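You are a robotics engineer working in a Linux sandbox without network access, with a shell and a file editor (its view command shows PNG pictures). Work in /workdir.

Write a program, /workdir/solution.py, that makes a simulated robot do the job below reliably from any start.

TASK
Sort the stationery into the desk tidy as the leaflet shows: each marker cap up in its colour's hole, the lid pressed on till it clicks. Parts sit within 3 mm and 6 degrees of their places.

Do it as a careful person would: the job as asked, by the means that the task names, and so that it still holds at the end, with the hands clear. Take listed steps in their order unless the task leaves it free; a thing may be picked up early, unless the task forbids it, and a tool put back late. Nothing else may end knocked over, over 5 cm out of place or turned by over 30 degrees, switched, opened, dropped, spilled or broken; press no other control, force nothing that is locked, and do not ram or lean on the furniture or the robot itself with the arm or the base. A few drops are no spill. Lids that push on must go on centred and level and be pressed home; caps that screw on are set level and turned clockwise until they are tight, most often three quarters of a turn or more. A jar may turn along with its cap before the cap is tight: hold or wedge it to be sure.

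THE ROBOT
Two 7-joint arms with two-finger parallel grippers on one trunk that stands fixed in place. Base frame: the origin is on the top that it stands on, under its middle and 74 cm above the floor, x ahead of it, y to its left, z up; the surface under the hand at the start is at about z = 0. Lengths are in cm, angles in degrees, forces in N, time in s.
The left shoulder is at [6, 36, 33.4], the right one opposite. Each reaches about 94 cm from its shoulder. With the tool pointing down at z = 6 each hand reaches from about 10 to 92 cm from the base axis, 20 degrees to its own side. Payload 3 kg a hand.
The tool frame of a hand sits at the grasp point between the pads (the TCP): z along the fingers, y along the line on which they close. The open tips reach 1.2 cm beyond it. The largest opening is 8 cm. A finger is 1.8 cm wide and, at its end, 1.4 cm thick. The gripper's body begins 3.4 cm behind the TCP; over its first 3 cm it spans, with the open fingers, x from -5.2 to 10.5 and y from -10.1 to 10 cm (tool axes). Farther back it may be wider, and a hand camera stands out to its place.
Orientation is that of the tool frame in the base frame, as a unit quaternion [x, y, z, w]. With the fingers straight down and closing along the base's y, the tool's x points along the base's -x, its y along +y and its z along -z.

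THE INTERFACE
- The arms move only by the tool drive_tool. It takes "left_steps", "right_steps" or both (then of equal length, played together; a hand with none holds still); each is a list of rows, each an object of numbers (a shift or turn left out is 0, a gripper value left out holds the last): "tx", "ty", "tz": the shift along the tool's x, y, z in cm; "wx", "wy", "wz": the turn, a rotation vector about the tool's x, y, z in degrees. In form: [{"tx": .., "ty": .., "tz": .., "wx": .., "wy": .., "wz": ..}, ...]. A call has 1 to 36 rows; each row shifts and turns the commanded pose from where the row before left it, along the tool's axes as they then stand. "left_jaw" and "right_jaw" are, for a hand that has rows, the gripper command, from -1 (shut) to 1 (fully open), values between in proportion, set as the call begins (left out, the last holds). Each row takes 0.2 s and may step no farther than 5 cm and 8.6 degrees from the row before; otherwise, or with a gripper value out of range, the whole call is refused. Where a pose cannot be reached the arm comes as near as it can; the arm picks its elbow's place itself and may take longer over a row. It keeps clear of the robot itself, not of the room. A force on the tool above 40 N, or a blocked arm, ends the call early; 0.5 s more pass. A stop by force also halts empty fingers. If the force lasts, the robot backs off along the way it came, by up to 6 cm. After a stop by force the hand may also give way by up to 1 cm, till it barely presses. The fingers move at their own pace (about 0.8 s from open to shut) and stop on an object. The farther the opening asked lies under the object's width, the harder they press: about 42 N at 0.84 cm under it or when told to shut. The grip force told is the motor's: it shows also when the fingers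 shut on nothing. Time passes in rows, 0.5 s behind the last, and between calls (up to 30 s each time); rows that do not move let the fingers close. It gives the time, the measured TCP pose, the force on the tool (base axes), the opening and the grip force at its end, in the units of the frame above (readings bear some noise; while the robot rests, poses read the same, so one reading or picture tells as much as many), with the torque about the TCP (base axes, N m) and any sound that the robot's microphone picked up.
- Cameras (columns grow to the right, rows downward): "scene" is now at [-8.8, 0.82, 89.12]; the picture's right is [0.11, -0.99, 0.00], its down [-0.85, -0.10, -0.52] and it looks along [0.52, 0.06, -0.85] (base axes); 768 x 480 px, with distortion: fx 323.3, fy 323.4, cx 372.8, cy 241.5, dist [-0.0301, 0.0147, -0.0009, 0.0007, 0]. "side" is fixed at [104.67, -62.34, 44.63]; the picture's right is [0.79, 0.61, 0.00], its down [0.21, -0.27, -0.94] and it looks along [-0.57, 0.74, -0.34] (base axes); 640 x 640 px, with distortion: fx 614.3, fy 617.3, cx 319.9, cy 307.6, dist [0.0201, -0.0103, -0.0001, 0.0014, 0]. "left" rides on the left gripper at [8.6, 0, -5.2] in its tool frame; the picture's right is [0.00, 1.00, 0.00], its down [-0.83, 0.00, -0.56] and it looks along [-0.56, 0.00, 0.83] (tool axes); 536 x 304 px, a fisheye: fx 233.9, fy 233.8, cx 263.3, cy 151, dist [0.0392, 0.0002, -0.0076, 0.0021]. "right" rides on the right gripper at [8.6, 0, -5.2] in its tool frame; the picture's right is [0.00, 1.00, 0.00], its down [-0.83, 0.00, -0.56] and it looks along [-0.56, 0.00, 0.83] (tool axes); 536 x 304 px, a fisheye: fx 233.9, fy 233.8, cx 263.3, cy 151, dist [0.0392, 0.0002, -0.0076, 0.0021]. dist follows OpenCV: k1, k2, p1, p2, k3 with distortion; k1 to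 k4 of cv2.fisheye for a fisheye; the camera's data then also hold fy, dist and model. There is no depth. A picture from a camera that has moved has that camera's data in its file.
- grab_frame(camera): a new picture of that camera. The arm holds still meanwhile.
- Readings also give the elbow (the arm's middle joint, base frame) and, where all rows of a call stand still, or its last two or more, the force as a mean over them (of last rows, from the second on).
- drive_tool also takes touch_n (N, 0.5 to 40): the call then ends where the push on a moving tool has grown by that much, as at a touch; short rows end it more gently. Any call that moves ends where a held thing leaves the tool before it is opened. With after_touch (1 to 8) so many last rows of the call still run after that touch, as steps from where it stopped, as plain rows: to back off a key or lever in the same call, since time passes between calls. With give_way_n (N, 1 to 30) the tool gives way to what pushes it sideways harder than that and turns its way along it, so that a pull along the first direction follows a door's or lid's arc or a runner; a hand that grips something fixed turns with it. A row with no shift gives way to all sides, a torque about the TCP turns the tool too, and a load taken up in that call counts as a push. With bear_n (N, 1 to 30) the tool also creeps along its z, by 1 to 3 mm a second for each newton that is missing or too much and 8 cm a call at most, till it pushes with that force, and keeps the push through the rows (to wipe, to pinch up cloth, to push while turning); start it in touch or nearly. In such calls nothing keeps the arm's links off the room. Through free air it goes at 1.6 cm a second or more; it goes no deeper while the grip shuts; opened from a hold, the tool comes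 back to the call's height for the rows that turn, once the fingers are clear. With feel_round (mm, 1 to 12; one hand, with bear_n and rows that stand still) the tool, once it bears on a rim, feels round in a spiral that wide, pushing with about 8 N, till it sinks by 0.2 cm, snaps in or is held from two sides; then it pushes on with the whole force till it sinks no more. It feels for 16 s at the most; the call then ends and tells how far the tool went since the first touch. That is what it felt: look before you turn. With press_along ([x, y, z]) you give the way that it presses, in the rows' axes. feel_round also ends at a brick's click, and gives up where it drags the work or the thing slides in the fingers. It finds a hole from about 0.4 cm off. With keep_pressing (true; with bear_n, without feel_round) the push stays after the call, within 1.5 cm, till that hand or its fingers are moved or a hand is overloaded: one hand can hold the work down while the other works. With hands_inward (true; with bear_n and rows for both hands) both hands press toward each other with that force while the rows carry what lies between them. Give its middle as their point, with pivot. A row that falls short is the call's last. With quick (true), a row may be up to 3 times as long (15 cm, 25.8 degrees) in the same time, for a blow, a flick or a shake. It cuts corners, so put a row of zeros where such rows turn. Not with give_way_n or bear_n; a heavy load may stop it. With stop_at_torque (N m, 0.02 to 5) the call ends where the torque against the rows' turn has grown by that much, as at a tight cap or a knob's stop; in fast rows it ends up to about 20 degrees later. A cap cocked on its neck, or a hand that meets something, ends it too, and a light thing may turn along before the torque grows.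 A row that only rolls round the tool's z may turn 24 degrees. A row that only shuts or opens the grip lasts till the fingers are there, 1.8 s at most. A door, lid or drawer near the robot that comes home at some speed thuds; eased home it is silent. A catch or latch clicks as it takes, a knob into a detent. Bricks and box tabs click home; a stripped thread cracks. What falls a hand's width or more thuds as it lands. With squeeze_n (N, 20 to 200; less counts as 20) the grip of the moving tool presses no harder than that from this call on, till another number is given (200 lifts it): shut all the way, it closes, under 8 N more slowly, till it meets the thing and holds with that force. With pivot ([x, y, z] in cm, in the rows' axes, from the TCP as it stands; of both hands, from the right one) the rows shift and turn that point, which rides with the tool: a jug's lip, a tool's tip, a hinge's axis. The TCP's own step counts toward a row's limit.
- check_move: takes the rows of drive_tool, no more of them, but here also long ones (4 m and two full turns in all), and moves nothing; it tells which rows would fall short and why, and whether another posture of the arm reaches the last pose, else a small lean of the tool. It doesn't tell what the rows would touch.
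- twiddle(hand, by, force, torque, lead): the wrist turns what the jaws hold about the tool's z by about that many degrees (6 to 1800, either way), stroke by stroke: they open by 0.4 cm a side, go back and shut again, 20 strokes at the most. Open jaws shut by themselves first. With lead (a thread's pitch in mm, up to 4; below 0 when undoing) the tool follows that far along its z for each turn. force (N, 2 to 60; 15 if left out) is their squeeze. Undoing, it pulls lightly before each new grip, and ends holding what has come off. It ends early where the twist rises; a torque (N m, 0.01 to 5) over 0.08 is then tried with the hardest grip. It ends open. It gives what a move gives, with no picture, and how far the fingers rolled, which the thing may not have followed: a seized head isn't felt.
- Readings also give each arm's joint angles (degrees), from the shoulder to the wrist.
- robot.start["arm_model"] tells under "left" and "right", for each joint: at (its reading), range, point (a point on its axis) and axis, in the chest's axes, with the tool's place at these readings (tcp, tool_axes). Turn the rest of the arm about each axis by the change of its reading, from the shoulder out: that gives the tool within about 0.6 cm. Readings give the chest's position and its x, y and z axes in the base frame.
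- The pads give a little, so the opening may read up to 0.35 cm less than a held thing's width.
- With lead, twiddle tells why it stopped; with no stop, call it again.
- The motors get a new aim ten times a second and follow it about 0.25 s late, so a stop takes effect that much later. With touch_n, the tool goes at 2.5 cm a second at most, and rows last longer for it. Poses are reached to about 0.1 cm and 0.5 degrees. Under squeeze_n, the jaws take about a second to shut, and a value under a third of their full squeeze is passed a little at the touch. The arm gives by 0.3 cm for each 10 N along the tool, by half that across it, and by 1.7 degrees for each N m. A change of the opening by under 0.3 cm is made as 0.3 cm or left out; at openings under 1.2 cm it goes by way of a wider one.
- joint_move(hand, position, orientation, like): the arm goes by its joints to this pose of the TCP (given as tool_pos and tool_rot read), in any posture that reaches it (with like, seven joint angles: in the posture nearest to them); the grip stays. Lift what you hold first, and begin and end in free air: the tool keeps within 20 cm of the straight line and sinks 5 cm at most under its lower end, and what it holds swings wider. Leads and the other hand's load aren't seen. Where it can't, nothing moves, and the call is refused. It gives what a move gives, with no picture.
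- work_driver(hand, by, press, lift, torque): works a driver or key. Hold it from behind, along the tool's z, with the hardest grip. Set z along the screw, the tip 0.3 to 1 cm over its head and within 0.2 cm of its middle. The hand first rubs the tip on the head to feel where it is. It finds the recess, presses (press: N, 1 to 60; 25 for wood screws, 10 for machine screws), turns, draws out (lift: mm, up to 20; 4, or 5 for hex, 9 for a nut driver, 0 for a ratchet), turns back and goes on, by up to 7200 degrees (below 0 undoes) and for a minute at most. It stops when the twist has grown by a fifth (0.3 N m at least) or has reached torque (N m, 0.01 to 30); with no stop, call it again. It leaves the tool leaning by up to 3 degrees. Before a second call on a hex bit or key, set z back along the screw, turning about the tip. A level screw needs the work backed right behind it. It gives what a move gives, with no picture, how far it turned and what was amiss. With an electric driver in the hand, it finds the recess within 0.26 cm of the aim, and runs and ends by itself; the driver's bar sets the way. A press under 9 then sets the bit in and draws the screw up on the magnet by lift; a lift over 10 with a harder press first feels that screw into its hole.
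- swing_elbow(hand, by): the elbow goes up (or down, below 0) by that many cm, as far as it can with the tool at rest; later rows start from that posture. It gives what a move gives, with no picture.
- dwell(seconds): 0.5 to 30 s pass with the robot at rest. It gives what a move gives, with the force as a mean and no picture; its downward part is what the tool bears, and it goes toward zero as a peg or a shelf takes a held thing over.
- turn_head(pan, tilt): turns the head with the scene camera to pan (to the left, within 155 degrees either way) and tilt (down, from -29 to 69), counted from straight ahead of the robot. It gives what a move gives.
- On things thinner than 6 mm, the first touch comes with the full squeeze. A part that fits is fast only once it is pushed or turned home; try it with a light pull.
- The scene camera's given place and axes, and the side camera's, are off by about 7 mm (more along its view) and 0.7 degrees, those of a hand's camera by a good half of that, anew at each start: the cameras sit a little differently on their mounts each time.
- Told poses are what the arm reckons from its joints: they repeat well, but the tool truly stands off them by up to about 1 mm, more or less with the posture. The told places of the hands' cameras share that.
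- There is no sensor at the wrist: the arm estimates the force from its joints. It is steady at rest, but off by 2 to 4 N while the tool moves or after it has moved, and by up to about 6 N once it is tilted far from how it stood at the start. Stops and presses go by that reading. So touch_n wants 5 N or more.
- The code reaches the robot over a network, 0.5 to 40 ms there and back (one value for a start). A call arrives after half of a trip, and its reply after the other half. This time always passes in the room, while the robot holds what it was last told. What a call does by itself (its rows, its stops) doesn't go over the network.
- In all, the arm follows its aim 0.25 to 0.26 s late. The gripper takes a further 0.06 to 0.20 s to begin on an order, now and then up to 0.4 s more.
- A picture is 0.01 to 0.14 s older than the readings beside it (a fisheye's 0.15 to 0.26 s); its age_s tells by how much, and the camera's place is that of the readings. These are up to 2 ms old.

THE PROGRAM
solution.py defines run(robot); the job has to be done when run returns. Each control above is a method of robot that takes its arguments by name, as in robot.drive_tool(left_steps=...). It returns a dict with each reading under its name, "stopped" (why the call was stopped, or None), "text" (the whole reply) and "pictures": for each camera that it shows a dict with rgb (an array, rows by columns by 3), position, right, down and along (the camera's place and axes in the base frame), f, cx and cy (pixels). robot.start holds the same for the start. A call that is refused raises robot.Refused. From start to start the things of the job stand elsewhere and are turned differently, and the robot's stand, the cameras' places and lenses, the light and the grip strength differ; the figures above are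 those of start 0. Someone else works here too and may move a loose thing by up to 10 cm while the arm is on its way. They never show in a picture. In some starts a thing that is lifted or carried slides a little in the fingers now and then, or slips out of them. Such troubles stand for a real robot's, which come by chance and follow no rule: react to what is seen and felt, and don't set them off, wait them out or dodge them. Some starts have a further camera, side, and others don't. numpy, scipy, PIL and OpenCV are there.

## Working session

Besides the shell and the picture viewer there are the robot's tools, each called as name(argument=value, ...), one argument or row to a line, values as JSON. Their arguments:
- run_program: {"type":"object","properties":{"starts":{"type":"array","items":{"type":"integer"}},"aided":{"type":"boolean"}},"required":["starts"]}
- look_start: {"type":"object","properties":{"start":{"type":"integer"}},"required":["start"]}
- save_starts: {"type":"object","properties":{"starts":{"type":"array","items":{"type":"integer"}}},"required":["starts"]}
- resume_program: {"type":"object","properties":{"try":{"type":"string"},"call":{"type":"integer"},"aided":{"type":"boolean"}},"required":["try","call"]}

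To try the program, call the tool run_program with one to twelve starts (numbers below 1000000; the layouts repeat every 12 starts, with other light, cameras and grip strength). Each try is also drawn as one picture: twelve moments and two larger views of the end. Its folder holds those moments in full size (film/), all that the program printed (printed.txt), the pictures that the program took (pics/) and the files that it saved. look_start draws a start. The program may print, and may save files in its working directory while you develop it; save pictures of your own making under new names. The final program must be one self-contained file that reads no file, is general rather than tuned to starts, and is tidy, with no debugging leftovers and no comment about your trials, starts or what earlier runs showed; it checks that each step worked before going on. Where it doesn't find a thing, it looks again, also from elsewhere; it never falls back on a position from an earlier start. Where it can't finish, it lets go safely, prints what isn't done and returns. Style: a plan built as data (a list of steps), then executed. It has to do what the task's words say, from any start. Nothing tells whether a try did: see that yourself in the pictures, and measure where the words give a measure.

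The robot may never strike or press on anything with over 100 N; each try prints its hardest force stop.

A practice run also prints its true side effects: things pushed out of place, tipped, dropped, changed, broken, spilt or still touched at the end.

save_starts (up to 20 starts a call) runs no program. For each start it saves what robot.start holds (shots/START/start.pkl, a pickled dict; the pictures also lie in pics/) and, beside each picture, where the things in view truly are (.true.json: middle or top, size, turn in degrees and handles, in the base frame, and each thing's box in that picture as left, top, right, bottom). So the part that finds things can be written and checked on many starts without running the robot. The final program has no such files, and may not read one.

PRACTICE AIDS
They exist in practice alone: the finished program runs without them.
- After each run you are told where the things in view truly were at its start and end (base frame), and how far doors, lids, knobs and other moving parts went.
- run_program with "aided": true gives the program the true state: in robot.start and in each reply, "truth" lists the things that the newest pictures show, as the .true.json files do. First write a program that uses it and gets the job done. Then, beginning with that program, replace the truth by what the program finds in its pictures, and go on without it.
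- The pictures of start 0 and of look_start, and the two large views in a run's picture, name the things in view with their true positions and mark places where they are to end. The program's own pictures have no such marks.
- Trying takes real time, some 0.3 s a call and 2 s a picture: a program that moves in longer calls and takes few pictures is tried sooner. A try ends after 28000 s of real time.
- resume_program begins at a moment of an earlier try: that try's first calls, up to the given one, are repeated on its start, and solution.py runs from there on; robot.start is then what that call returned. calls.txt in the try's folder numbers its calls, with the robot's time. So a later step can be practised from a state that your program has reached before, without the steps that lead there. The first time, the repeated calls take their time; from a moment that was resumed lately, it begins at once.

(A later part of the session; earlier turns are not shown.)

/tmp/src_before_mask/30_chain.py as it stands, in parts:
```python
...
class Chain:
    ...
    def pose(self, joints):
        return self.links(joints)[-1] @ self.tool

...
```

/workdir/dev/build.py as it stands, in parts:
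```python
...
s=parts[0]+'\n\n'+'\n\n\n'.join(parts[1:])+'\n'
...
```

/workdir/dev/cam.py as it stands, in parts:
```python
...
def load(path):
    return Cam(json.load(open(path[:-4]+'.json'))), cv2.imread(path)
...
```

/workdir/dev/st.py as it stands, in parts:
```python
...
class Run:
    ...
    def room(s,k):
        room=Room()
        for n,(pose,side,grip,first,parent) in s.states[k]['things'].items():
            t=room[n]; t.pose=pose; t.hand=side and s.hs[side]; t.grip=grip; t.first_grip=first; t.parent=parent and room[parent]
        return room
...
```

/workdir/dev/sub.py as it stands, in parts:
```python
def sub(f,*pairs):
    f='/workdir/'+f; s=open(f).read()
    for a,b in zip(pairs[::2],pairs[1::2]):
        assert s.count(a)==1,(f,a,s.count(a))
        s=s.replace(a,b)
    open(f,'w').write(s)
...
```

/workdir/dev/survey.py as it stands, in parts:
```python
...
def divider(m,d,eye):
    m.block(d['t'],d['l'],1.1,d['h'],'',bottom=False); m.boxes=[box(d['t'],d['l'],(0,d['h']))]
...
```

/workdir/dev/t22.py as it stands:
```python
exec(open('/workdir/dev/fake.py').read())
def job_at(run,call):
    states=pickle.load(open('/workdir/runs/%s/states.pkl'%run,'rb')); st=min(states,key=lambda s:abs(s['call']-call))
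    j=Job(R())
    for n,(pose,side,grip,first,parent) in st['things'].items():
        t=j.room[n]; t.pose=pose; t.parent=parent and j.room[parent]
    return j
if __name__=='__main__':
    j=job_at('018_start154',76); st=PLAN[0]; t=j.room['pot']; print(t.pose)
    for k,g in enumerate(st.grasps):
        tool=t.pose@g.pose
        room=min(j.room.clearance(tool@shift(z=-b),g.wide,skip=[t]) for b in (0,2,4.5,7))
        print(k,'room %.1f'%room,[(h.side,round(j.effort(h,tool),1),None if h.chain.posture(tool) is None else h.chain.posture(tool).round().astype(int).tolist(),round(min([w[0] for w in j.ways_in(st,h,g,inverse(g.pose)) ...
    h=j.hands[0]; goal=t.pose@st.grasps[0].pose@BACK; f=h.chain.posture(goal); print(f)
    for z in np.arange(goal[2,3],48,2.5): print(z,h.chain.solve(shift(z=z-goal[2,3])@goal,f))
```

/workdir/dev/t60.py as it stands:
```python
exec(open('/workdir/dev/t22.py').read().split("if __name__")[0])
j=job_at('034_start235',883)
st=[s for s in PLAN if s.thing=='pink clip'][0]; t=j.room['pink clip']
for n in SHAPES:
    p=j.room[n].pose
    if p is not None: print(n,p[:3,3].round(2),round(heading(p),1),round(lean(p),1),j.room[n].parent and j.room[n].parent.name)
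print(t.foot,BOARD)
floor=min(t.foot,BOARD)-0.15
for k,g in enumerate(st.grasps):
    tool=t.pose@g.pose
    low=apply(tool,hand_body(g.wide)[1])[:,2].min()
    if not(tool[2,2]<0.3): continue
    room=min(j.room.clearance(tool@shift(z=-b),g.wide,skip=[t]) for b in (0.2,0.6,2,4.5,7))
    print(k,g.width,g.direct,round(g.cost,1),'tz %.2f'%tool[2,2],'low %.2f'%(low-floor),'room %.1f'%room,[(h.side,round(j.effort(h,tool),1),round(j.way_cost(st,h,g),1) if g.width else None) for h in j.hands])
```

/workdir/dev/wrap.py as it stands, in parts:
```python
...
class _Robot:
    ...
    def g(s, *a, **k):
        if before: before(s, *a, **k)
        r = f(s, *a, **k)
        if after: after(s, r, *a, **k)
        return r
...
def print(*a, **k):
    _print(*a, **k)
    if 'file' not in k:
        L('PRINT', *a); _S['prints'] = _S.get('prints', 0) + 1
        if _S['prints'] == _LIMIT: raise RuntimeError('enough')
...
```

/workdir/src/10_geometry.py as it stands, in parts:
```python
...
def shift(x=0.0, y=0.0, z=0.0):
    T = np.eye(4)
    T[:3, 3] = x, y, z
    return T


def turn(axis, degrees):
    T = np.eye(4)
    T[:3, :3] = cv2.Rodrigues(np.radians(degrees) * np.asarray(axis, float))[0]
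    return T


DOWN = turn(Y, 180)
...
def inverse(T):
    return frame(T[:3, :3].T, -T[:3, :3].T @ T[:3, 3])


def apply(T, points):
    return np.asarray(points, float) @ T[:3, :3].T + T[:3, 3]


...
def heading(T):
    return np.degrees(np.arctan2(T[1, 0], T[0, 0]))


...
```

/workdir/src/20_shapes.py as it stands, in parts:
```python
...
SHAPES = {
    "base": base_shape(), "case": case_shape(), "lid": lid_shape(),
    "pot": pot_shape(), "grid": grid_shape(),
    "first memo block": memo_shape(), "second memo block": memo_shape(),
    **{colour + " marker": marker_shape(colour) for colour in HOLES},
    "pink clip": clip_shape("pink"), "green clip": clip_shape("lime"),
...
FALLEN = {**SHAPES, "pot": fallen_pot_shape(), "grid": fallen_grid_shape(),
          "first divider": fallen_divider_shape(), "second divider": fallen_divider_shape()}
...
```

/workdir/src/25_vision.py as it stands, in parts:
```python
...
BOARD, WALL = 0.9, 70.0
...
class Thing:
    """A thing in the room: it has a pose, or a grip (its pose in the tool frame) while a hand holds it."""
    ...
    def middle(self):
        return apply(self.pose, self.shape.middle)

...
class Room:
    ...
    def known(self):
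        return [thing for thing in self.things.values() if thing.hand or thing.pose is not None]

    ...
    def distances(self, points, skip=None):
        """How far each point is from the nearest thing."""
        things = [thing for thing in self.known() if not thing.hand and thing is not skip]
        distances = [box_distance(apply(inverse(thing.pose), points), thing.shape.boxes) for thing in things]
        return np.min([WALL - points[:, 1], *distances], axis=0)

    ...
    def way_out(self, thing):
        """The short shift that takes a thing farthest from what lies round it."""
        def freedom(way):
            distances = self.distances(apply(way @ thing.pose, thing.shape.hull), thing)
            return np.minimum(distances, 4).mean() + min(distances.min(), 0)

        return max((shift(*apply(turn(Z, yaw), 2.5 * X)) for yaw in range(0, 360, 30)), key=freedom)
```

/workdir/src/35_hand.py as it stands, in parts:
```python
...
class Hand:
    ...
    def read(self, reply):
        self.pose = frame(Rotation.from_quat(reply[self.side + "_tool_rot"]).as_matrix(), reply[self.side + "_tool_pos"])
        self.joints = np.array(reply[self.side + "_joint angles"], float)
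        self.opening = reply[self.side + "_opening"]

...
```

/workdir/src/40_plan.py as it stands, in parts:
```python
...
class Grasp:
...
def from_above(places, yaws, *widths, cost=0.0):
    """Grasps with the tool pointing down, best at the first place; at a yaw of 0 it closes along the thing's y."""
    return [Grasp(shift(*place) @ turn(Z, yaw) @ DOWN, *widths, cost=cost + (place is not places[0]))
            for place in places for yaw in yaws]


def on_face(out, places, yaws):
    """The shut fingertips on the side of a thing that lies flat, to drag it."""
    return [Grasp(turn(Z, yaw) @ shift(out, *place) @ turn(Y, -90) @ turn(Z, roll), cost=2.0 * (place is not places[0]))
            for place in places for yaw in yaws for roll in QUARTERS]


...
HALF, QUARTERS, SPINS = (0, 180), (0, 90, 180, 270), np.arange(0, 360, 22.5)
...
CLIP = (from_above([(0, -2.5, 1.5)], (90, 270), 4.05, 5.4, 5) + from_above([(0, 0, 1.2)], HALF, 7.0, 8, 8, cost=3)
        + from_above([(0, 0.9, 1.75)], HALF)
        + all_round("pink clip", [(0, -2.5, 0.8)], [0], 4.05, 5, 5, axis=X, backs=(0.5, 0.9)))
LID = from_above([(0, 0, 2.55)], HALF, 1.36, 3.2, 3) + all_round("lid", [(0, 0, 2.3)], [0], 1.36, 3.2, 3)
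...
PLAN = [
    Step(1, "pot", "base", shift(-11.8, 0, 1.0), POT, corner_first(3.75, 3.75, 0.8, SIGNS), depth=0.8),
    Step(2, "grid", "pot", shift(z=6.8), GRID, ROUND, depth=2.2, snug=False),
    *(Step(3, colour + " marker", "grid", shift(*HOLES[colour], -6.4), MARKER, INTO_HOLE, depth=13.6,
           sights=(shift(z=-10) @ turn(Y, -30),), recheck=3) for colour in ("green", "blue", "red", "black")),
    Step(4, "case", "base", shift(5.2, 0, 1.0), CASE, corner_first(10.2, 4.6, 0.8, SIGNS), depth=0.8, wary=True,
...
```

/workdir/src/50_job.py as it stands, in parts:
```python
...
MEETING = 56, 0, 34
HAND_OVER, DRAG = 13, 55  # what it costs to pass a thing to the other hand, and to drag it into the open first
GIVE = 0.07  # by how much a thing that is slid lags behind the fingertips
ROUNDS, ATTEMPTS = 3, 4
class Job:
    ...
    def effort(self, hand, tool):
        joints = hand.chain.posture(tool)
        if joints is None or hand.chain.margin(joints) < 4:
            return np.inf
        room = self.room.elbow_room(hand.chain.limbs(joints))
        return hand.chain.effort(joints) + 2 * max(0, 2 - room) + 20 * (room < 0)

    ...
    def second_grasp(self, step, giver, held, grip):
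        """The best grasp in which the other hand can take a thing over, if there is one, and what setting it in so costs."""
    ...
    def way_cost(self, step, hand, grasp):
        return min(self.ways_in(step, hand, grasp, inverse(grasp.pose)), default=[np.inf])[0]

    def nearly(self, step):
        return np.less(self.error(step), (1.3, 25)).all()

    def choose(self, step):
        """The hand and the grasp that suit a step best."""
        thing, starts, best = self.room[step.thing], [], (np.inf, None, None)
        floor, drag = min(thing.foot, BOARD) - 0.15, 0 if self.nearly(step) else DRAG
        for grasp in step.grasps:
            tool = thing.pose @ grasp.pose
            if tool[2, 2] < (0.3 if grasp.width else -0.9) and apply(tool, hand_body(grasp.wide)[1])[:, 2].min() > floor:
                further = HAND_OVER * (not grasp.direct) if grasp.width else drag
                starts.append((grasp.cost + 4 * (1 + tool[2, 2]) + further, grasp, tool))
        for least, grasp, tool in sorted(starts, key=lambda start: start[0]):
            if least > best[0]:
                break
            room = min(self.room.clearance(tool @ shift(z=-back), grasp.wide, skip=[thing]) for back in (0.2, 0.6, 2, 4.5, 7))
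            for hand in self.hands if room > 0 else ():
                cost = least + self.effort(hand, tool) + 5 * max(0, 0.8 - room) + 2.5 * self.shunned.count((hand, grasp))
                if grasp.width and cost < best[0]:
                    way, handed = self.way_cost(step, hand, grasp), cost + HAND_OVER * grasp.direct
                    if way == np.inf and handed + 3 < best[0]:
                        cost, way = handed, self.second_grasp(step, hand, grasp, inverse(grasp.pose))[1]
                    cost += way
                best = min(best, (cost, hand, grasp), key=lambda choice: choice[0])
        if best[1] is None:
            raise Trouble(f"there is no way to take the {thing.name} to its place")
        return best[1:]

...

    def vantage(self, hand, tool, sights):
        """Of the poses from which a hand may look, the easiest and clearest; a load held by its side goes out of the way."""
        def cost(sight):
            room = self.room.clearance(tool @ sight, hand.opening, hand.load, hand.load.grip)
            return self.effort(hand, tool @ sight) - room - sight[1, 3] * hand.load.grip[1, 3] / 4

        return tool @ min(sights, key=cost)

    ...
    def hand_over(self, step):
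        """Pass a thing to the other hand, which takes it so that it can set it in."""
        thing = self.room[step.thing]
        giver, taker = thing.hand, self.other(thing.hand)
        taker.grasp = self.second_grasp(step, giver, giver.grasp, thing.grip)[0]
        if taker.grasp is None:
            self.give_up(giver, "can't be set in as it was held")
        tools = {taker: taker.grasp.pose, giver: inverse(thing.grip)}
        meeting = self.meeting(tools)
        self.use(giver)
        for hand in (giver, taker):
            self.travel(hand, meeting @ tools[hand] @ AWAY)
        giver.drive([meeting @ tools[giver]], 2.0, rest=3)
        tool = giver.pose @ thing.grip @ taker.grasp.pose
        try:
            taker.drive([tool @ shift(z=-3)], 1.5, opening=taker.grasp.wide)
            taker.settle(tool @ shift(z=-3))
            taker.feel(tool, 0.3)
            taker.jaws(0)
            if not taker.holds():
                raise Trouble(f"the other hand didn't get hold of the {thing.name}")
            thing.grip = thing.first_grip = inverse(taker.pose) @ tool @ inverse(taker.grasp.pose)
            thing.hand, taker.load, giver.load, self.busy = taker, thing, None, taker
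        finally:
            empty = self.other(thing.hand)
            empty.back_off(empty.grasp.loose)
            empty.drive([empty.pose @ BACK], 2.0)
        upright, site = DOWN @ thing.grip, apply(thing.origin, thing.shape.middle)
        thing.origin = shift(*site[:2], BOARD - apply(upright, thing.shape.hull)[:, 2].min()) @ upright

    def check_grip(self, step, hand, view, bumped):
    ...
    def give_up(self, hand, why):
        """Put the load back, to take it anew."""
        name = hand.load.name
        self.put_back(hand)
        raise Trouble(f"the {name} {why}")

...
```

```bash
cd /workdir && sed -n 300,580p src/25_vision.py
```

```text
class Room:
    """Where the things are, as far as the pictures have told."""

    def __init__(self):
        self.things = {name: Thing(name, shape) for name, shape in SHAPES.items()}

    def __getitem__(self, name):
        return self.things[name]

    def known(self):
        return [thing for thing in self.things.values() if thing.hand or thing.pose is not None]

    def riders(self, thing):
        """All that has been put into a thing."""
        return [rider for child in self.known() if child.parent is thing for rider in [child, *self.riders(child)]]

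    def tidy(self):
        return [self["base"], *self.riders(self["base"])]

    @contextlib.contextmanager
    def as_one(self, thing):
        """Within this, a thing and its riders count as one piece; if that is lost, it is taken to stand as it stood."""
        shape, before = thing.shape, thing.pose
        places = {rider: inverse(before) @ rider.pose for rider in self.riders(thing)}
        thing.shape = shape.joined([(rider.shape, place) for rider, place in places.items()])
        for rider in places:
            rider.pose = None
        yield
        thing.shape, thing.pose = shape, before if thing.pose is None else thing.pose
        for rider, place in places.items():
            rider.pose = thing.pose @ place

    def sights(self, views, things, reach):
        others = [thing for thing in self.known() if thing.name != "leaflet"]
        sights = [Sight(view, thing, others, reach) for view in views for thing in things if thing.hand in (None, view.hand)]
        return [sight for sight in sights if sight.count > 3]

    def support(self, thing, views):
        """The shares of a thing's edges and colours that the pictures bear out, and how many edges they show."""
        sights = self.sights(views, [thing], 3)
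        if not sights:
            return 0.0, 0.0, 0
        miss, trust = np.hstack([sight.misses() for sight in sights])
        paints, fits = np.reshape([spot for sight in sights for spot in sight.colours()], (-1, 2)).T
        colours = [np.mean([*fits[paints == paint], 0.6]) for paint in set(paints)]
        return np.mean(np.minimum(2 * trust, 1) / (1 + (miss / 1.2) ** 4)), min(colours, default=0.6), len(miss)

    def catch(self, loose, doubt, views, things):
        """Move a thing or a view to where most edges meet edges of the pictures, up to some two doubts away."""
        sights = self.sights(views, things, 2)
        if not sights:
            return
        swing = np.linalg.norm(np.vstack([sight.lever(loose) for sight in sights]) * doubt, axis=1)
        sights = self.sights(views, things, np.clip(np.ceil(2.5 * np.percentile(swing, 80)), 4, 40))
        lever, steps = np.vstack([sight.lever(loose) for sight in sights]), sights[0].steps
        strength = np.vstack([sight.strength for sight in sights]).astype(np.float32)
        merit = np.maximum(strength - 0.7 * cv2.blur(strength, (15, 1)), 0)
        merit = cv2.GaussianBlur(merit / (merit + 4), (0, 0), sigmaX=1.5, sigmaY=1e-3)
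        rows = np.arange(len(lever))[::1 + len(lever) // 400]
        dice = np.random.default_rng(0)
        tries = dice.normal(size=(3000, 6))
        for width in (0.3, 0.2, 0.12, 0.07, 0.04, 0.02):
            column = np.clip(np.rint(2 * ((tries * doubt) @ lever[rows].T - steps[0])), 0, len(steps) - 1).astype(int)
            score = merit[rows, column].mean(1) - 0.004 * (tries ** 2).sum(1)
            best = tries[np.argsort(-score)[:int(100 * width) + 1]]
            tries = np.vstack([best, np.repeat(best, 1200 // len(best), 0)])
            tries[len(best):] += width * dice.normal(size=tries[len(best):].shape)
        loose.nudge(best[0] * doubt)

    def fit(self, doubts, views, things, reaches=(4, 3, 2)):
        """Fit things, views and cameras (each with how far it may be off) to the pictures' edges, by least squares."""
        columns = {loose: np.arange(6) + 6 * count for count, loose in enumerate(doubts)}
        stiffness = np.hstack(list(doubts.values())) ** -2
        total = np.hstack([to_twist(loose.offset) if loose in views else np.zeros(6) for loose in doubts])
        for reach in reaches:
            matrix, pull = np.diag(stiffness), -stiffness * total
            for sight in self.sights(views, things, reach):
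                moving = [sight.thing, sight.view.hand] + ([] if sight.thing.hand else [sight.view])
                moving = [loose for loose in moving if loose in doubts]
                if moving:
                    miss, trust = sight.misses()
                    weight = 3 * trust / (1 + (4 * miss / reach) ** 2) / (1 + sight.count / 100)
                    lever = np.hstack([sight.lever(loose) for loose in moving])
                    where = np.hstack([columns[loose] for loose in moving])
                    matrix[np.ix_(where, where)] += lever.T @ (lever * weight[:, None])
                    pull[where] += lever.T @ (weight * miss)
            step = np.linalg.solve(matrix, pull)
            total += step
            for loose, where in columns.items():
                loose.nudge(step[where])

    def find_fingers(self, hand, views):
        """Find roughly where a camera sits on its hand, by where its pictures show the open fingers."""
        fits, before = [], hand.mount
        for start in itertools.product((0, 0.6, -0.6), (0, 0.6, -0.6), (0, 1.1, -1.1)):
            hand.mount = before @ shift(*start)
            self.catch(hand, MOUNT * (1, 1, 1, 0, 0, 0), views, [hand.fingers])
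            self.fit({hand: MOUNT * (1, 1, 1, 0.1, 0.1, 0.1)}, views, [hand.fingers])
            fits.append((self.merit(hand.fingers, views), hand.mount))
        hand.mount = max(fits, key=lambda fit: fit[0])[1]
        for view in views:
            view.blank_gripper()

    def calibrate(self, views, reaches):
        """Find how the cameras truly sit on the hands, from pictures of the open fingers and the known things."""
        mounts = {view.hand: MOUNT for view in views}
        doubts = {**mounts, **{thing: spread(0.6, 0.01, 0.05, 2) for thing in self.known()}, **{view: JITTER for view in views}}
        self.fit(doubts, views, self.known() + [hand.fingers for hand in mounts], reaches)

    def align(self, view, things, doubt, slack):
        """True the place of one picture's camera on things that stand still, if it shows enough of them."""
        if sum(sight.count for sight in self.sights([view], things, 2)) > ENOUGH:
            self.catch(view, doubt, [view], things)
            self.fit({view: slack}, [view], things)

    def taken(self, thing):
        """Whether a thing's middle lies where another thing is known to be."""
        for other in self.known():
            if other is not thing and not other.hand and other.name != "holder":
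                shape, core = other.shape, apply(inverse(other.pose), [thing.middle, thing.middle + 0.5 * Z])
                outline = shape.boxes if other.parent or other.name == "base" else np.array([[shape.middle, shape.half]])
                if box_distance(core, outline).max() < 0.25:
                    return True
        return False

    def merit(self, thing, views):
        """How well the pictures bear out a thing's pose, from 0 to 1."""
        edges, colours, count = self.support(thing, views)
        return edges * min(1.0, colours / 0.6) * count / (count + 3)

    def upset(self, thing, views):
        """Whether the pictures show that a thing is no longer where it is taken to be."""
        edges, _, count = self.support(thing, views)
        return count > 30 and edges < SURE

    def refine(self, thing, views, doubt):
        """Fit a thing from near where it is taken to be. Tells the merit."""
        self.catch(thing, doubt, views, [thing])
        self.fit({thing: doubt}, views, [thing])
        return self.merit(thing, views)

    def trials(self, thing, chart, stands, doubt):
        """The best fits of a thing on a chart, as (rank, merit, pose): where it is taken to be, and where it seems to be."""
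        guesses = [guess for stand in stands for guess in chart.candidates(thing.shape, stand, 6)]
        guesses.sort(key=lambda guess: -guess[0])
        if thing.pose is not None:
            guesses.insert(0, (guesses[0][0] + 0.1, thing.pose))
        trials = []
        for likelihood, thing.pose in guesses:
            if len(trials) < min(3 + len(stands), 24) and not self.taken(thing):
                merit = self.refine(thing, chart.views, doubt)
                if doubt is TUMBLED:
                    merit = self.refine(thing, chart.views, FREE)
                if not self.taken(thing):
                    trials.append((merit + 0.5 * likelihood, merit, thing.pose))
        thing.pose = None
        return trials

    def search(self, thing, chart, stands, doubt):
        """Find a thing on a chart. Where it isn't found, its pose is None."""
        _, merit, pose = max(self.trials(thing, chart, stands, doubt), key=lambda trial: trial[0], default=(0, 0, None))
        thing.pose = pose if merit > SURE else None
        return merit > SURE

    def hunt(self, thing, chart):
        """Where a thing may be on a chart, at rest or however it may have fallen: poses with their shapes, best first."""
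        usual, fallen, trials, sites = SHAPES[thing.name], FALLEN[thing.name], [], []
        blanked = chart.without([other for other in self.known() if other is not thing and other.name not in ("base", "case")])
        ways = [(fallen, fallen.rests, FLOORS, FREE), (fallen, fallen.attitudes(), (BOARD, 2.3), TUMBLED)]
        if usual.rests is not fallen.rests:
            ways.insert(0, (usual, usual.rests, FLOORS, FREE))
        for source, (thing.shape, rests, floors, doubt) in itertools.product((chart, blanked), ways):
            stands = [shift(z=z) @ rest for rest in rests for z in floors] + ([] if thing.pose is None else [thing.stand])
            for rank, merit, thing.pose in self.trials(thing, source, stands, doubt):
                if merit > SURE and thing.foot > -0.6:
                    scarcity = ENOUGH / (ENOUGH + self.support(thing, chart.views)[2])
                    trials.append((rank - scarcity - 0.08 * (doubt is TUMBLED), thing.pose, thing.shape))
            thing.pose = None
        for _, pose, shape in sorted(trials, key=lambda trial: -trial[0]):
            if all(np.linalg.norm(apply(pose, shape.middle) - apply(site, shape.middle)) > 2 for site, _ in sites):
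                sites.append((pose, shape))
        return sites[:3]

    def tell_apart(self, thing, views):
        """Of the poses in which a thing looks much the same, take the one that the pictures bear out best."""
        fits = [(0, thing.pose)]
        for thing.pose in [thing.pose @ twin for twin in thing.shape.twins if lean(thing.pose @ twin) < 135]:
            for doubt in (spread(0.5, 0.5, 2, 2), FREE):
                self.refine(thing, views, doubt)
            edges, colours, _ = self.support(thing, views)
            fits.append((edges + 0.5 * colours, thing.pose))
        thing.pose = max(fits, key=lambda fit: fit[0])[1]

    def assign(self, things, chart, doubt, least):
        """Find several things that lie on the board, each at a site of its own, so that they fit best all told."""
        for thing in things:
            thing.pose = None
        sites, poses, ranks = [], {}, np.zeros((len(things), 4 * len(things)))
        for row, thing in enumerate(things):
            for rank, merit, pose in self.trials(thing, chart, [shift(z=BOARD) @ thing.shape.rests[0]], doubt):
                sites.append(apply(pose, thing.shape.middle)[:2])
                column = np.argmax(np.linalg.norm(sites - sites[-1], axis=1) < min(2.4, thing.shape.half[:2].min() + 1))
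                if merit > least and rank > ranks[row, column]:
                    ranks[row, column], poses[row, column] = rank, pose
        for row, column in zip(*linear_sum_assignment(-ranks)):
            things[row].pose = poses.get((row, column))

    def rest(self, thing, views, floor=shift(z=BOARD), rests=None, favour=0.07):
        """Where a thing may as well be at rest on a floor as the way it was fitted, take it to be so. Tells the merit."""
        merit, fitted, shape = self.merit(thing, views), thing.pose, thing.shape
        stands = ((inverse(floor) @ fitted @ spin @ inverse(rest), rest) for rest in rests or shape.rests for spin in shape.spins)
        stand, rest = min(stands, key=lambda pair: round(lean(pair[0]), 3))
        if lean(stand) < 14 and abs(stand[2, 3]) < 0.7:
            level = floor @ turn(Z, heading(stand)) @ rest
            thing.pose = shift(*(apply(fitted, shape.middle) - apply(level, shape.middle))[:2]) @ level
            if self.refine(thing, views, LEVEL) < merit - favour:
                thing.pose = fitted
        return self.merit(thing, views)

    def survey(self, above, aslant):
        """Find the things and true the cameras, from pictures of the whole bench."""
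        views = above + aslant
        for hand in dict.fromkeys(view.hand for view in views):
            self.find_fingers(hand, [view for view in views if view.hand is hand])
        self.assign([self[name] for name in LANDMARKS], Chart(above, *BENCH), LEVEL, 0.3)
        self.calibrate(above, (8, 6, 4, 3))
        for view in aslant:
            self.align(view, self.known(), spread(0.5, 0.4, 0.3, 0.3), spread(3, 3, 1, 1))
        self.calibrate(views, (4, 4, 4, 3, 3, 2))
        chart, dividers = Chart(views, *BENCH), [self["first divider"], self["second divider"]]
        others = [thing for thing in self.things.values() if len(thing.shape.edges) and thing not in dividers]
        self.assign(others, chart, FREE, SURE)
        self.assign(dividers, chart.without([thing for thing in others if thing.pose is not None]), FREE, SURE)
        for thing in self.known():
            self.rest(thing, views)
        self.calibrate(views, (3, 2, 2))
        first, second = (divider.pose for divider in dividers)
        if first is not None and second is not None:
            self["holder"].pose = shift(*(first + second)[:2, 3] / 2, BOARD) @ turn(Z, heading(first))

    def clearance(self, tool, opening, load=None, grip=None, skip=()):
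        """The least distance from the gripper, with a load if given, to the things of the room."""
        bodies = [(tool, *hand_body(round(opening, 1)))]
        if load:
            bodies.append((tool @ grip, load.shape.boxes, load.shape.hull))
        least = 5.0
        for pose, boxes, hull in bodies:
            points = apply(pose, hull)
            least = min(least, WALL - points[:, 1].max())
            for thing in self.known():
                if not thing.hand and thing is not load and thing not in skip:
                    inside = apply(inverse(thing.pose), points)
                    near = (np.abs(inside - thing.shape.middle) < thing.shape.half + least + 1).all(1)
                    if near.any():
                        least = min(least, box_distance(inside[near], thing.shape.boxes).min(),
                                    box_distance(apply(inverse(pose) @ thing.pose, thing.shape.hull), boxes).min())
        return least

    def distances(self, points, skip=None):
        """How far each point is from the nearest thing."""
        things = [thing for thing in self.known() if not thing.hand and thing is not skip]
        distances = [box_distance(apply(inverse(thing.pose), points), thing.shape.boxes) for thing in things]
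        return np.min([WALL - points[:, 1], *distances], axis=0)

    def elbow_room(self, points):
        """The least distance from the limbs of an arm to the board and the things."""
        return min(self.distances(points).min(), points[:, 2].min() - BOARD) - 6.5

    def way_out(self, thing):
        """The short shift that takes a thing farthest from what lies round it."""
        def freedom(way):
            distances = self.distances(apply(way @ thing.pose, thing.shape.hull), thing)
            return np.minimum(distances, 4).mean() + min(distances.min(), 0)

        return max((shift(*apply(turn(Z, yaw), 2.5 * X)) for yaw in range(0, 360, 30)), key=freedom)
```

```bash
cd /workdir && cat dev/mkres.py && cat dev/build.py && cat dev/sub.py && python3 - <<'EOF'
exec(open('dev/sub.py').read())
sub('src/40_plan.py', "        + from_above([(0, 0.9, 1.75)], HALF)\n", "        + from_above([(0, 0.9, 1.75)], HALF) + from_above([(0, 0.5, 1.75)], (90, 270), cost=3)\n")
EOF
python3 dev/build.py && OMP_NUM_THREADS=1 python3 dev/t60.py | sed -n 18,28p
```

```text
"""python3 dev/mkres.py RUN CALL [last stage]: a dev build that takes up a try at the moment after a trouble."""
import sys,pickle,base64,subprocess,numpy as np
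run,call=sys.argv[1],int(sys.argv[2]); last=int(sys.argv[3]) if len(sys.argv)>3 else 9
states=pickle.load(open('/workdir/runs/%s/states.pkl'%run,'rb')); st=[s for s in states if s['call']<=call][-1]; nxt=[s for s in states if s['call']>call][0]
tl=lambda x: None if x is None else np.asarray(x).tolist()
data=dict(things={n:(tl(t[0]),t[4]) for n,t in nxt['things'].items()},step=nxt['step'],mounts={s['side']:tl(s['mount']) for s in states},
  model=pickle.load(open('/workdir/shots/0/start.pkl','rb'))['arm_model'],last=last)
open('/tmp/res.py','w').write('''
_D0 = %r
_LIMIT = 14
def run(robot):
    rob = _Robot(robot); pics = {}
    for side in ('left', 'right'): reply = rob.grab_frame(camera=side); pics[side] = reply['pictures'][side]
    rob.start = {'chest axes': np.eye(3), 'chest position': [0, 0, 33.4], **robot.start, **reply, 'pictures': pics, 'arm_model': _D0['model']}
    job = _S['job'] = Job(rob); step = next(s for s in PLAN if s.thing == _D0['step'])
    for h in job.hands: h.mount = np.array(_D0['mounts'][h.side])
    for n, (pose, parent) in _D0['things'].items():
        t = job.room[n]; t.pose = pose and np.array(pose); t.parent = parent and job.room[parent]
    job.done = {s for s in PLAN if job.room[s.thing].parent}
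    hand = job.busy = min(job.hands, key=lambda h: h.opening); t = job.room[step.thing]
    hand.grasp = step.grasps[0]; hand.load = t; t.hand = hand; t.grip = inverse(hand.grasp.pose)
    try:
        job.recover(step)
        for stage in range(step.stage, _D0['last'] + 1):
            if not job.complete(stage): break
        job.finish(); _print('left', [s.thing for s in PLAN if s not in job.done])
    except Exception: L(_tb.format_exc()); _print(_tb.format_exc()[-700:])
    _pickle.dump(_states, open('states.pkl', 'wb'))
'''%(data,))
print(subprocess.run(['python3','/workdir/dev/build.py','dev','/tmp/res.py'],capture_output=True,text=True))
import glob,sys
parts=[open(f).read().strip('\n') for f in sorted(glob.glob('/workdir/src/*.py'))]
s=parts[0]+'\n\n'+'\n\n\n'.join(parts[1:])+'\n'
if 'dev' in sys.argv: s+=open('/workdir/dev/wrap.py').read()
for a in sys.argv[1:]:
    if a.endswith('.py'): s+=open(a).read()
for a in sys.argv[1:]:
    if '=' in a: s=s.replace('#SETTINGS',a)
compile(s,'solution.py','exec'); open('/workdir/solution.py','w').write(s); print(len(s.split('\n')),'lines')
def sub(f,*pairs):
    f='/workdir/'+f; s=open(f).read()
    for a,b in zip(pairs[::2],pairs[1::2]):
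        assert s.count(a)==1,(f,a,s.count(a))
        s=s.replace(a,b)
    open(f,'w').write(s)
def between(f,a,b,new):
    f='/workdir/'+f; s=open(f).read(); i=s.index(a); j=s.index(b,i) if b else len(s)
    open(f,'w').write(s[:i]+new+s[j:])
1875 lines
0.9718355404752039 0.9
0 4.05 True 0.0 tz -1.00 low 0.48 room -0.5 [('left', np.float64(3.7), inf), ('right', np.float64(4.8), inf)]
1 4.05 True 0.0 tz -1.00 low 0.48 room -0.5 [('left', np.float64(4.6), inf), ('right', np.float64(4.0), inf)]
2 7.0 True 3 tz -1.00 low 0.24 room -0.7 [('left', np.float64(1.4), inf), ('right', np.float64(2.3), inf)]
3 7.0 True 3 tz -1.00 low 0.24 room -0.7 [('left', np.float64(2.1), np.float64(11.1)), ('right', np.float64(1.5), np.float64(30.7))]
4 0.0 True 0.0 tz -1.00 low 0.80 room -0.2 [('left', np.float64(1.2), None), ('right', np.float64(2.2), None)]
5 0.0 True 0.0 tz -1.00 low 0.80 room -0.2 [('left', np.float64(1.9), None), ('right', np.float64(1.3), None)]
6 0.0 True 3 tz -1.00 low 0.79 room -0.3 [('left', np.float64(1.2), None), ('right', np.float64(2.1), None)]
7 0.0 True 3 tz -1.00 low 0.79 room -0.3 [('left', np.float64(2.0), None), ('right', np.float64(1.3), None)]
16 4.05 True 17.2 tz -0.71 low -3.61 room -0.0 [('left', np.float64(3.6), inf), ('right', np.float64(3.6), inf)]
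17 4.05 True 17.8 tz -0.71 low -3.33 room 0.2 [('left', np.float64(3.0), inf), ('right', np.float64(2.9), inf)]
```

```bash
cd /workdir && python3 - <<'EOF'
exec(open('dev/sub.py').read())
sub('src/40_plan.py', "from_above([(0, 0.5, 1.75)], (90, 270), cost=3)", "from_above([(0, 0.6, 1.75)], SPINS, cost=3)")
EOF
python3 dev/build.py; cat > dev/t61.py <<'EOF'
exec(open('/workdir/dev/t22.py').read().split("if __name__")[0])
import sys,time
run,name,N=sys.argv[1],sys.argv[2],int(sys.argv[3])
states=pickle.load(open('/workdir/runs/%s/states.pkl'%run,'rb'))
call=[s['call'] for s in states if s['step']==name][0]
j=job_at(run,call)
st=[s for s in PLAN if s.thing==name][0]; t=j.room[name]; t.shape=FALLEN[name]
rng=np.random.default_rng(1); res=[]
base=j.room['base'].pose
while len(res)<N:
    p=base@shift(rng.uniform(-22,22),rng.uniform(-15,15),0)
    t.pose=shift(p[0,3],p[1,3],BOARD)@turn(Z,rng.uniform(0,360))@t.shape.rests[0]
    if j.room.distances(apply(t.pose,t.shape.hull),t).min()<0.05: continue
    p0=inverse(base)@t.pose; out='';t0=time.time()
    for k in range(6):
        try: hand,g=j.choose(st)
        except Trouble: out+='X'; break
        if g.width: out+='G'; break
        out+='d'; t.pose=j.room.way_out(t)@t.pose
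    res.append(out)
    if out[-1]!='G' or len(out)>2: print(p0[:2,3].round(1),round(heading(p0)),out,'%.1f'%(time.time()-t0),flush=True)
import collections; print(run,name,collections.Counter(res))
EOF
(OMP_NUM_THREADS=1 timeout 550 python3 dev/t61.py 034_start235 'pink clip' 80 > /tmp/a.txt 2>&1 &  OMP_NUM_THREADS=1 timeout 550 python3 dev/t61.py 034_start245 'pink clip' 80 > /tmp/b.txt 2>&1; wait); cat /tmp/a.txt /tmp/b.txt
```

```text
1875 lines
[ -2. -11.] -113 ddX 1.9
[ -9.8 -10.2] 92 ddddG 6.6
[  0.7 -11.5] -33 dddddd 5.0
[-13.6 -12.6] 50 dddddG 13.1
[15.9 11.3] -88 ddG 2.7
[ 20.4 -10.5] -84 dddddG 7.6
[-20.9   5.2] 73 dddG 10.9
[14.4 11.6] -20 ddG 10.7
[ 8.4 -9.6] -115 dddddd 3.4
[21.8 -7.7] -165 dddddd 4.2
[-18.8  -7.3] 17 X 1.0
[  8.7 -11.1] -122 dddddd 4.8
[ 3.8 10.2] 4 ddG 9.0
[22.  -7.1] 48 dddG 7.7
[  3.1 -10.2] 85 ddddX 2.9
[ -9.3 -12.1] 9 ddddG 15.6
[20.5 -1.3] 44 ddG 9.1
[ -3.2 -11.3] 90 dddddd 4.8
[-21.1  -6.3] 23 dddddG 8.1
[18.9 11.2] 151 ddG 10.0
[-19.  -12.3] 43 ddddG 10.2
[  0.8 -11.1] -69 ddddG 3.1
[16.1 12.4] -30 ddG 10.8
[-11.6 -13.9] 20 ddG 7.6
[19.8 -8.2] 161 dddG 5.7
[ -6.7 -12.5] -24 X 0.6
[0.6 8.7] 102 X 0.5
[ -5.6 -11.5] -69 ddG 2.0
[-3.  11.6] 43 ddG 5.2
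[19.1 -1.6] 5 X 0.3
[-20.4 -13.7] 55 ddG 8.8
034_start235 pink clip Counter({'G': 40, 'ddG': 10, 'dG': 9, 'dddddd': 5, 'ddddG': 4, 'X': 4, 'dddddG': 3, 'dddG': 3, 'ddX': 1, 'ddddX': 1})
[ 0.5 13.5] -38 dddddd 5.6
[ 9.7 10.1] 11 dddddG 17.0
[-20.9   5.2] -119 X 1.6
[14.4 11.6] 147 dddG 5.6
[ 3.8 10.2] 171 dddddd 12.2
[20.8  8.2] -165 dddddd 10.5
[ 15.3 -11.3] 174 ddG 5.9
[-20.5  -9.4] 153 ddG 4.9
[20.   8.9] 151 ddG 10.2
[ 6.4 13.4] 35 dddddd 3.9
[ 10.8 -11.2] -160 ddG 5.5
[13.8 12.7] 149 ddddG 8.8
[-9.4 13.4] -104 X 0.4
[10. 11.] -72 dddddd 4.4
[ 2.7 11.1] -19 dddddd 11.8
[-14.7  12.5] -34 X 0.6
[ 2.4 12.8] -90 dddddd 5.7
[ 9.4 13.9] -176 ddddG 8.9
[17.1 12.2] -125 dddG 6.9
[18.9 11.2] -42 ddG 8.2
[-7.6 13.3] -103 dddddd 3.4
[-17.8  12.2] -179 dddG 7.0
[  0.8 -11.1] 99 ddG 3.1
[-2.9 11.1] 48 dddddd 4.7
[ 0.2 12.9] -6 dddddd 11.4
[16.1 12.4] 137 dddG 5.5
[21.2  7. ] -151 dddddG 4.8
[15.9 12.7] -114 dddG 4.7
[0.6 8.7] -91 dddddd 4.2
[ -5.6 -11.5] 99 ddG 3.0
[13.2 11.7] -98 dddddd 3.2
[5.8 9.6] -114 dddddd 5.1
[-3.  11.6] -149 dddddd 5.0
034_start245 pink clip Counter({'G': 33, 'dddddd': 14, 'dG': 14, 'ddG': 7, 'dddG': 5, 'X': 3, 'dddddG': 2, 'ddddG': 2})
```

```bash
cd /workdir && cp -r src /tmp/src_before_detour && python3 - <<'EOF'
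exec(open('dev/sub.py').read())
sub('src/50_job.py',
"HAND_OVER, DRAG = 13, 55  # what it costs to pass a thing to the other hand, and to drag it into the open first\n",
"HAND_OVER, CARRY, DRAG = 13, 32, 55  # what it costs to pass a thing to the other hand, to carry and to drag it into the open\n",
"                    cost += way\n",
"                    cost += way if way < np.inf or self.nearly(step) else CARRY\n",
"""        if taker.grasp is None:
            self.give_up(giver, "can't be set in as it was held")
""",
"""        if taker.grasp is None:
            thing.origin = self.clearing(giver, thing.origin)
            self.give_up(giver, "can't be set in as it was held")
""",
"""        upright, site = DOWN @ thing.grip, apply(thing.origin, thing.shape.middle)
        thing.origin = shift(*site[:2], BOARD - apply(upright, thing.shape.hull)[:, 2].min()) @ upright
""",
"""        thing.origin = self.clearing(taker, DOWN @ thing.grip)
""",
"""    def vantage(self, hand, tool, sights):
""",
"""    def clearing(self, hand, pose):
        \"\"\"Where in the open a hand can lay its load down, standing as in a given pose.\"\"\"
        def cost(place):
            room = self.room.distances(apply(place, shape.hull)).min()
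            return self.effort(hand, place @ inverse(hand.load.grip)) - 2 * min(room, 12) + 50 * (room < 1)

        shape = hand.load.shape
        stand = shift(*-apply(pose, shape.middle)[:2], BOARD - apply(pose, shape.hull)[:, 2].min()) @ pose
        return min((shift(*site) @ turn(Z, yaw) @ stand for site in self.room.sites for yaw in QUARTERS), key=cost)

    def vantage(self, hand, tool, sights):
""")
sub('src/25_vision.py',
"""        self.things = {name: Thing(name, shape) for name, shape in SHAPES.items()}
""",
"""        self.things, self.sites = {name: Thing(name, shape) for name, shape in SHAPES.items()}, []
""",
"""        first, second = (divider.pose for divider in dividers)
""",
"""        self.sites = [thing.middle[:2] for thing in self.known()]
        first, second = (divider.pose for divider in dividers)
""")
sub('src/40_plan.py', "from_above([(0, 0.6, 1.75)], SPINS, cost=3)", "aslant((0, 0.6, 1.75), QUARTERS)",
'''def on_face(out, places, yaws):
''','''def aslant(place, yaws):
    """The shut fingertips on a thing's top, leaning away from what may stand beside it."""
    return [Grasp(shift(*place) @ turn(Z, yaw) @ turn(Y, 20) @ turn(Z, roll) @ DOWN, cost=4) for yaw in yaws for roll in HALF]


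def on_face(out, places, yaws):
''')
sub('src/40_plan.py', "aslant((0, 0.6, 1.75), QUARTERS)", "aslant((0, 0.6, 1.95), SPINS[::2])")
EOF
python3 dev/build.py; cat > dev/t61.py <<'EOF'
exec(open('/workdir/dev/t22.py').read().split("if __name__")[0])
import sys,time
run,name,N=sys.argv[1],sys.argv[2],int(sys.argv[3])
states=pickle.load(open('/workdir/runs/%s/states.pkl'%run,'rb'))
call=[s['call'] for s in states if s['step']==name][0]
j=job_at(run,call); j.room.sites=[apply(v[0],SHAPES[n].middle)[:2] for n,v in states[0]['things'].items() if v[0] is not None and n!='holder']
st=[s for s in PLAN if s.thing==name][0]; t=j.room[name]; t.shape=FALLEN[name]
rng=np.random.default_rng(1); res=[]
base=j.room['base'].pose
while len(res)<N:
    p=base@shift(rng.uniform(-22,22),rng.uniform(-15,15),0)
    t.pose=shift(p[0,3],p[1,3],BOARD)@turn(Z,rng.uniform(0,360))@t.shape.rests[0]
    if j.room.distances(apply(t.pose,t.shape.hull),t).min()<0.05: continue
    if (np.abs(apply(inverse(base),t.middle)[:2])<(17,6)).all(): continue
    p0=inverse(base)@t.pose; out='';t0=time.time()
    for k in range(6):
        try: hand,g=j.choose(st)
        except Trouble: out+='X'; break
        if g.width:
            if j.way_cost(st,hand,g)<np.inf: out+='G'; break
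            if j.second_grasp(st,hand,g,inverse(g.pose))[0] is not None: out+='H'; break
            out+='r'; hand.load=t; t.hand=hand; t.grip=inverse(g.pose); t.pose=j.clearing(hand,t.pose); hand.load=t.hand=None
        else: out+='d'; t.pose=j.room.way_out(t)@t.pose
    res.append(out)
    if out[-1] not in 'GH' or len(out)>3: print(p0[:2,3].round(1),round(heading(p0)),out,'%.1f'%(time.time()-t0),t.pose[:2,3].round(1),flush=True)
import collections; print(run,name,collections.Counter(res))
EOF
(OMP_NUM_THREADS=1 timeout 570 python3 dev/t61.py 034_start235 'pink clip' 60 > /tmp/a.txt 2>&1 &  OMP_NUM_THREADS=1 timeout 570 python3 dev/t61.py 034_start245 'pink clip' 60 > /tmp/b.txt 2>&1; wait); cat /tmp/a.txt /tmp/b.txt
```

```text
1891 lines
[ -2. -11.] -113 ddX 1.3 [35.1 24.5]
Traceback (most recent call last):
  File "/workdir/dev/t61.py", line 22, in <module>
    out+='r'; hand.load=t; t.hand=hand; t.grip=inverse(g.pose); t.pose=j.clearing(hand,t.pose); hand.load=t.hand=None
                                                                       ~~~~~~~~~~^^^^^^^^^^^^^
  File "/workdir/src/50_job.py", line 258, in clearing
    return min((shift(*site) @ turn(Z, yaw) @ stand for site in self.room.sites for yaw in QUARTERS), key=cost)
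ValueError: min() iterable argument is empty
[ 0.5 13.5] -38 dddddd 4.1 [34.4 26.8]
Traceback (most recent call last):
  File "/workdir/dev/t61.py", line 22, in <module>
    out+='r'; hand.load=t; t.hand=hand; t.grip=inverse(g.pose); t.pose=j.clearing(hand,t.pose); hand.load=t.hand=None
                                                                       ~~~~~~~~~~^^^^^^^^^^^^^
  File "/workdir/src/50_job.py", line 258, in clearing
    return min((shift(*site) @ turn(Z, yaw) @ stand for site in self.room.sites for yaw in QUARTERS), key=cost)
ValueError: min() iterable argument is empty
```

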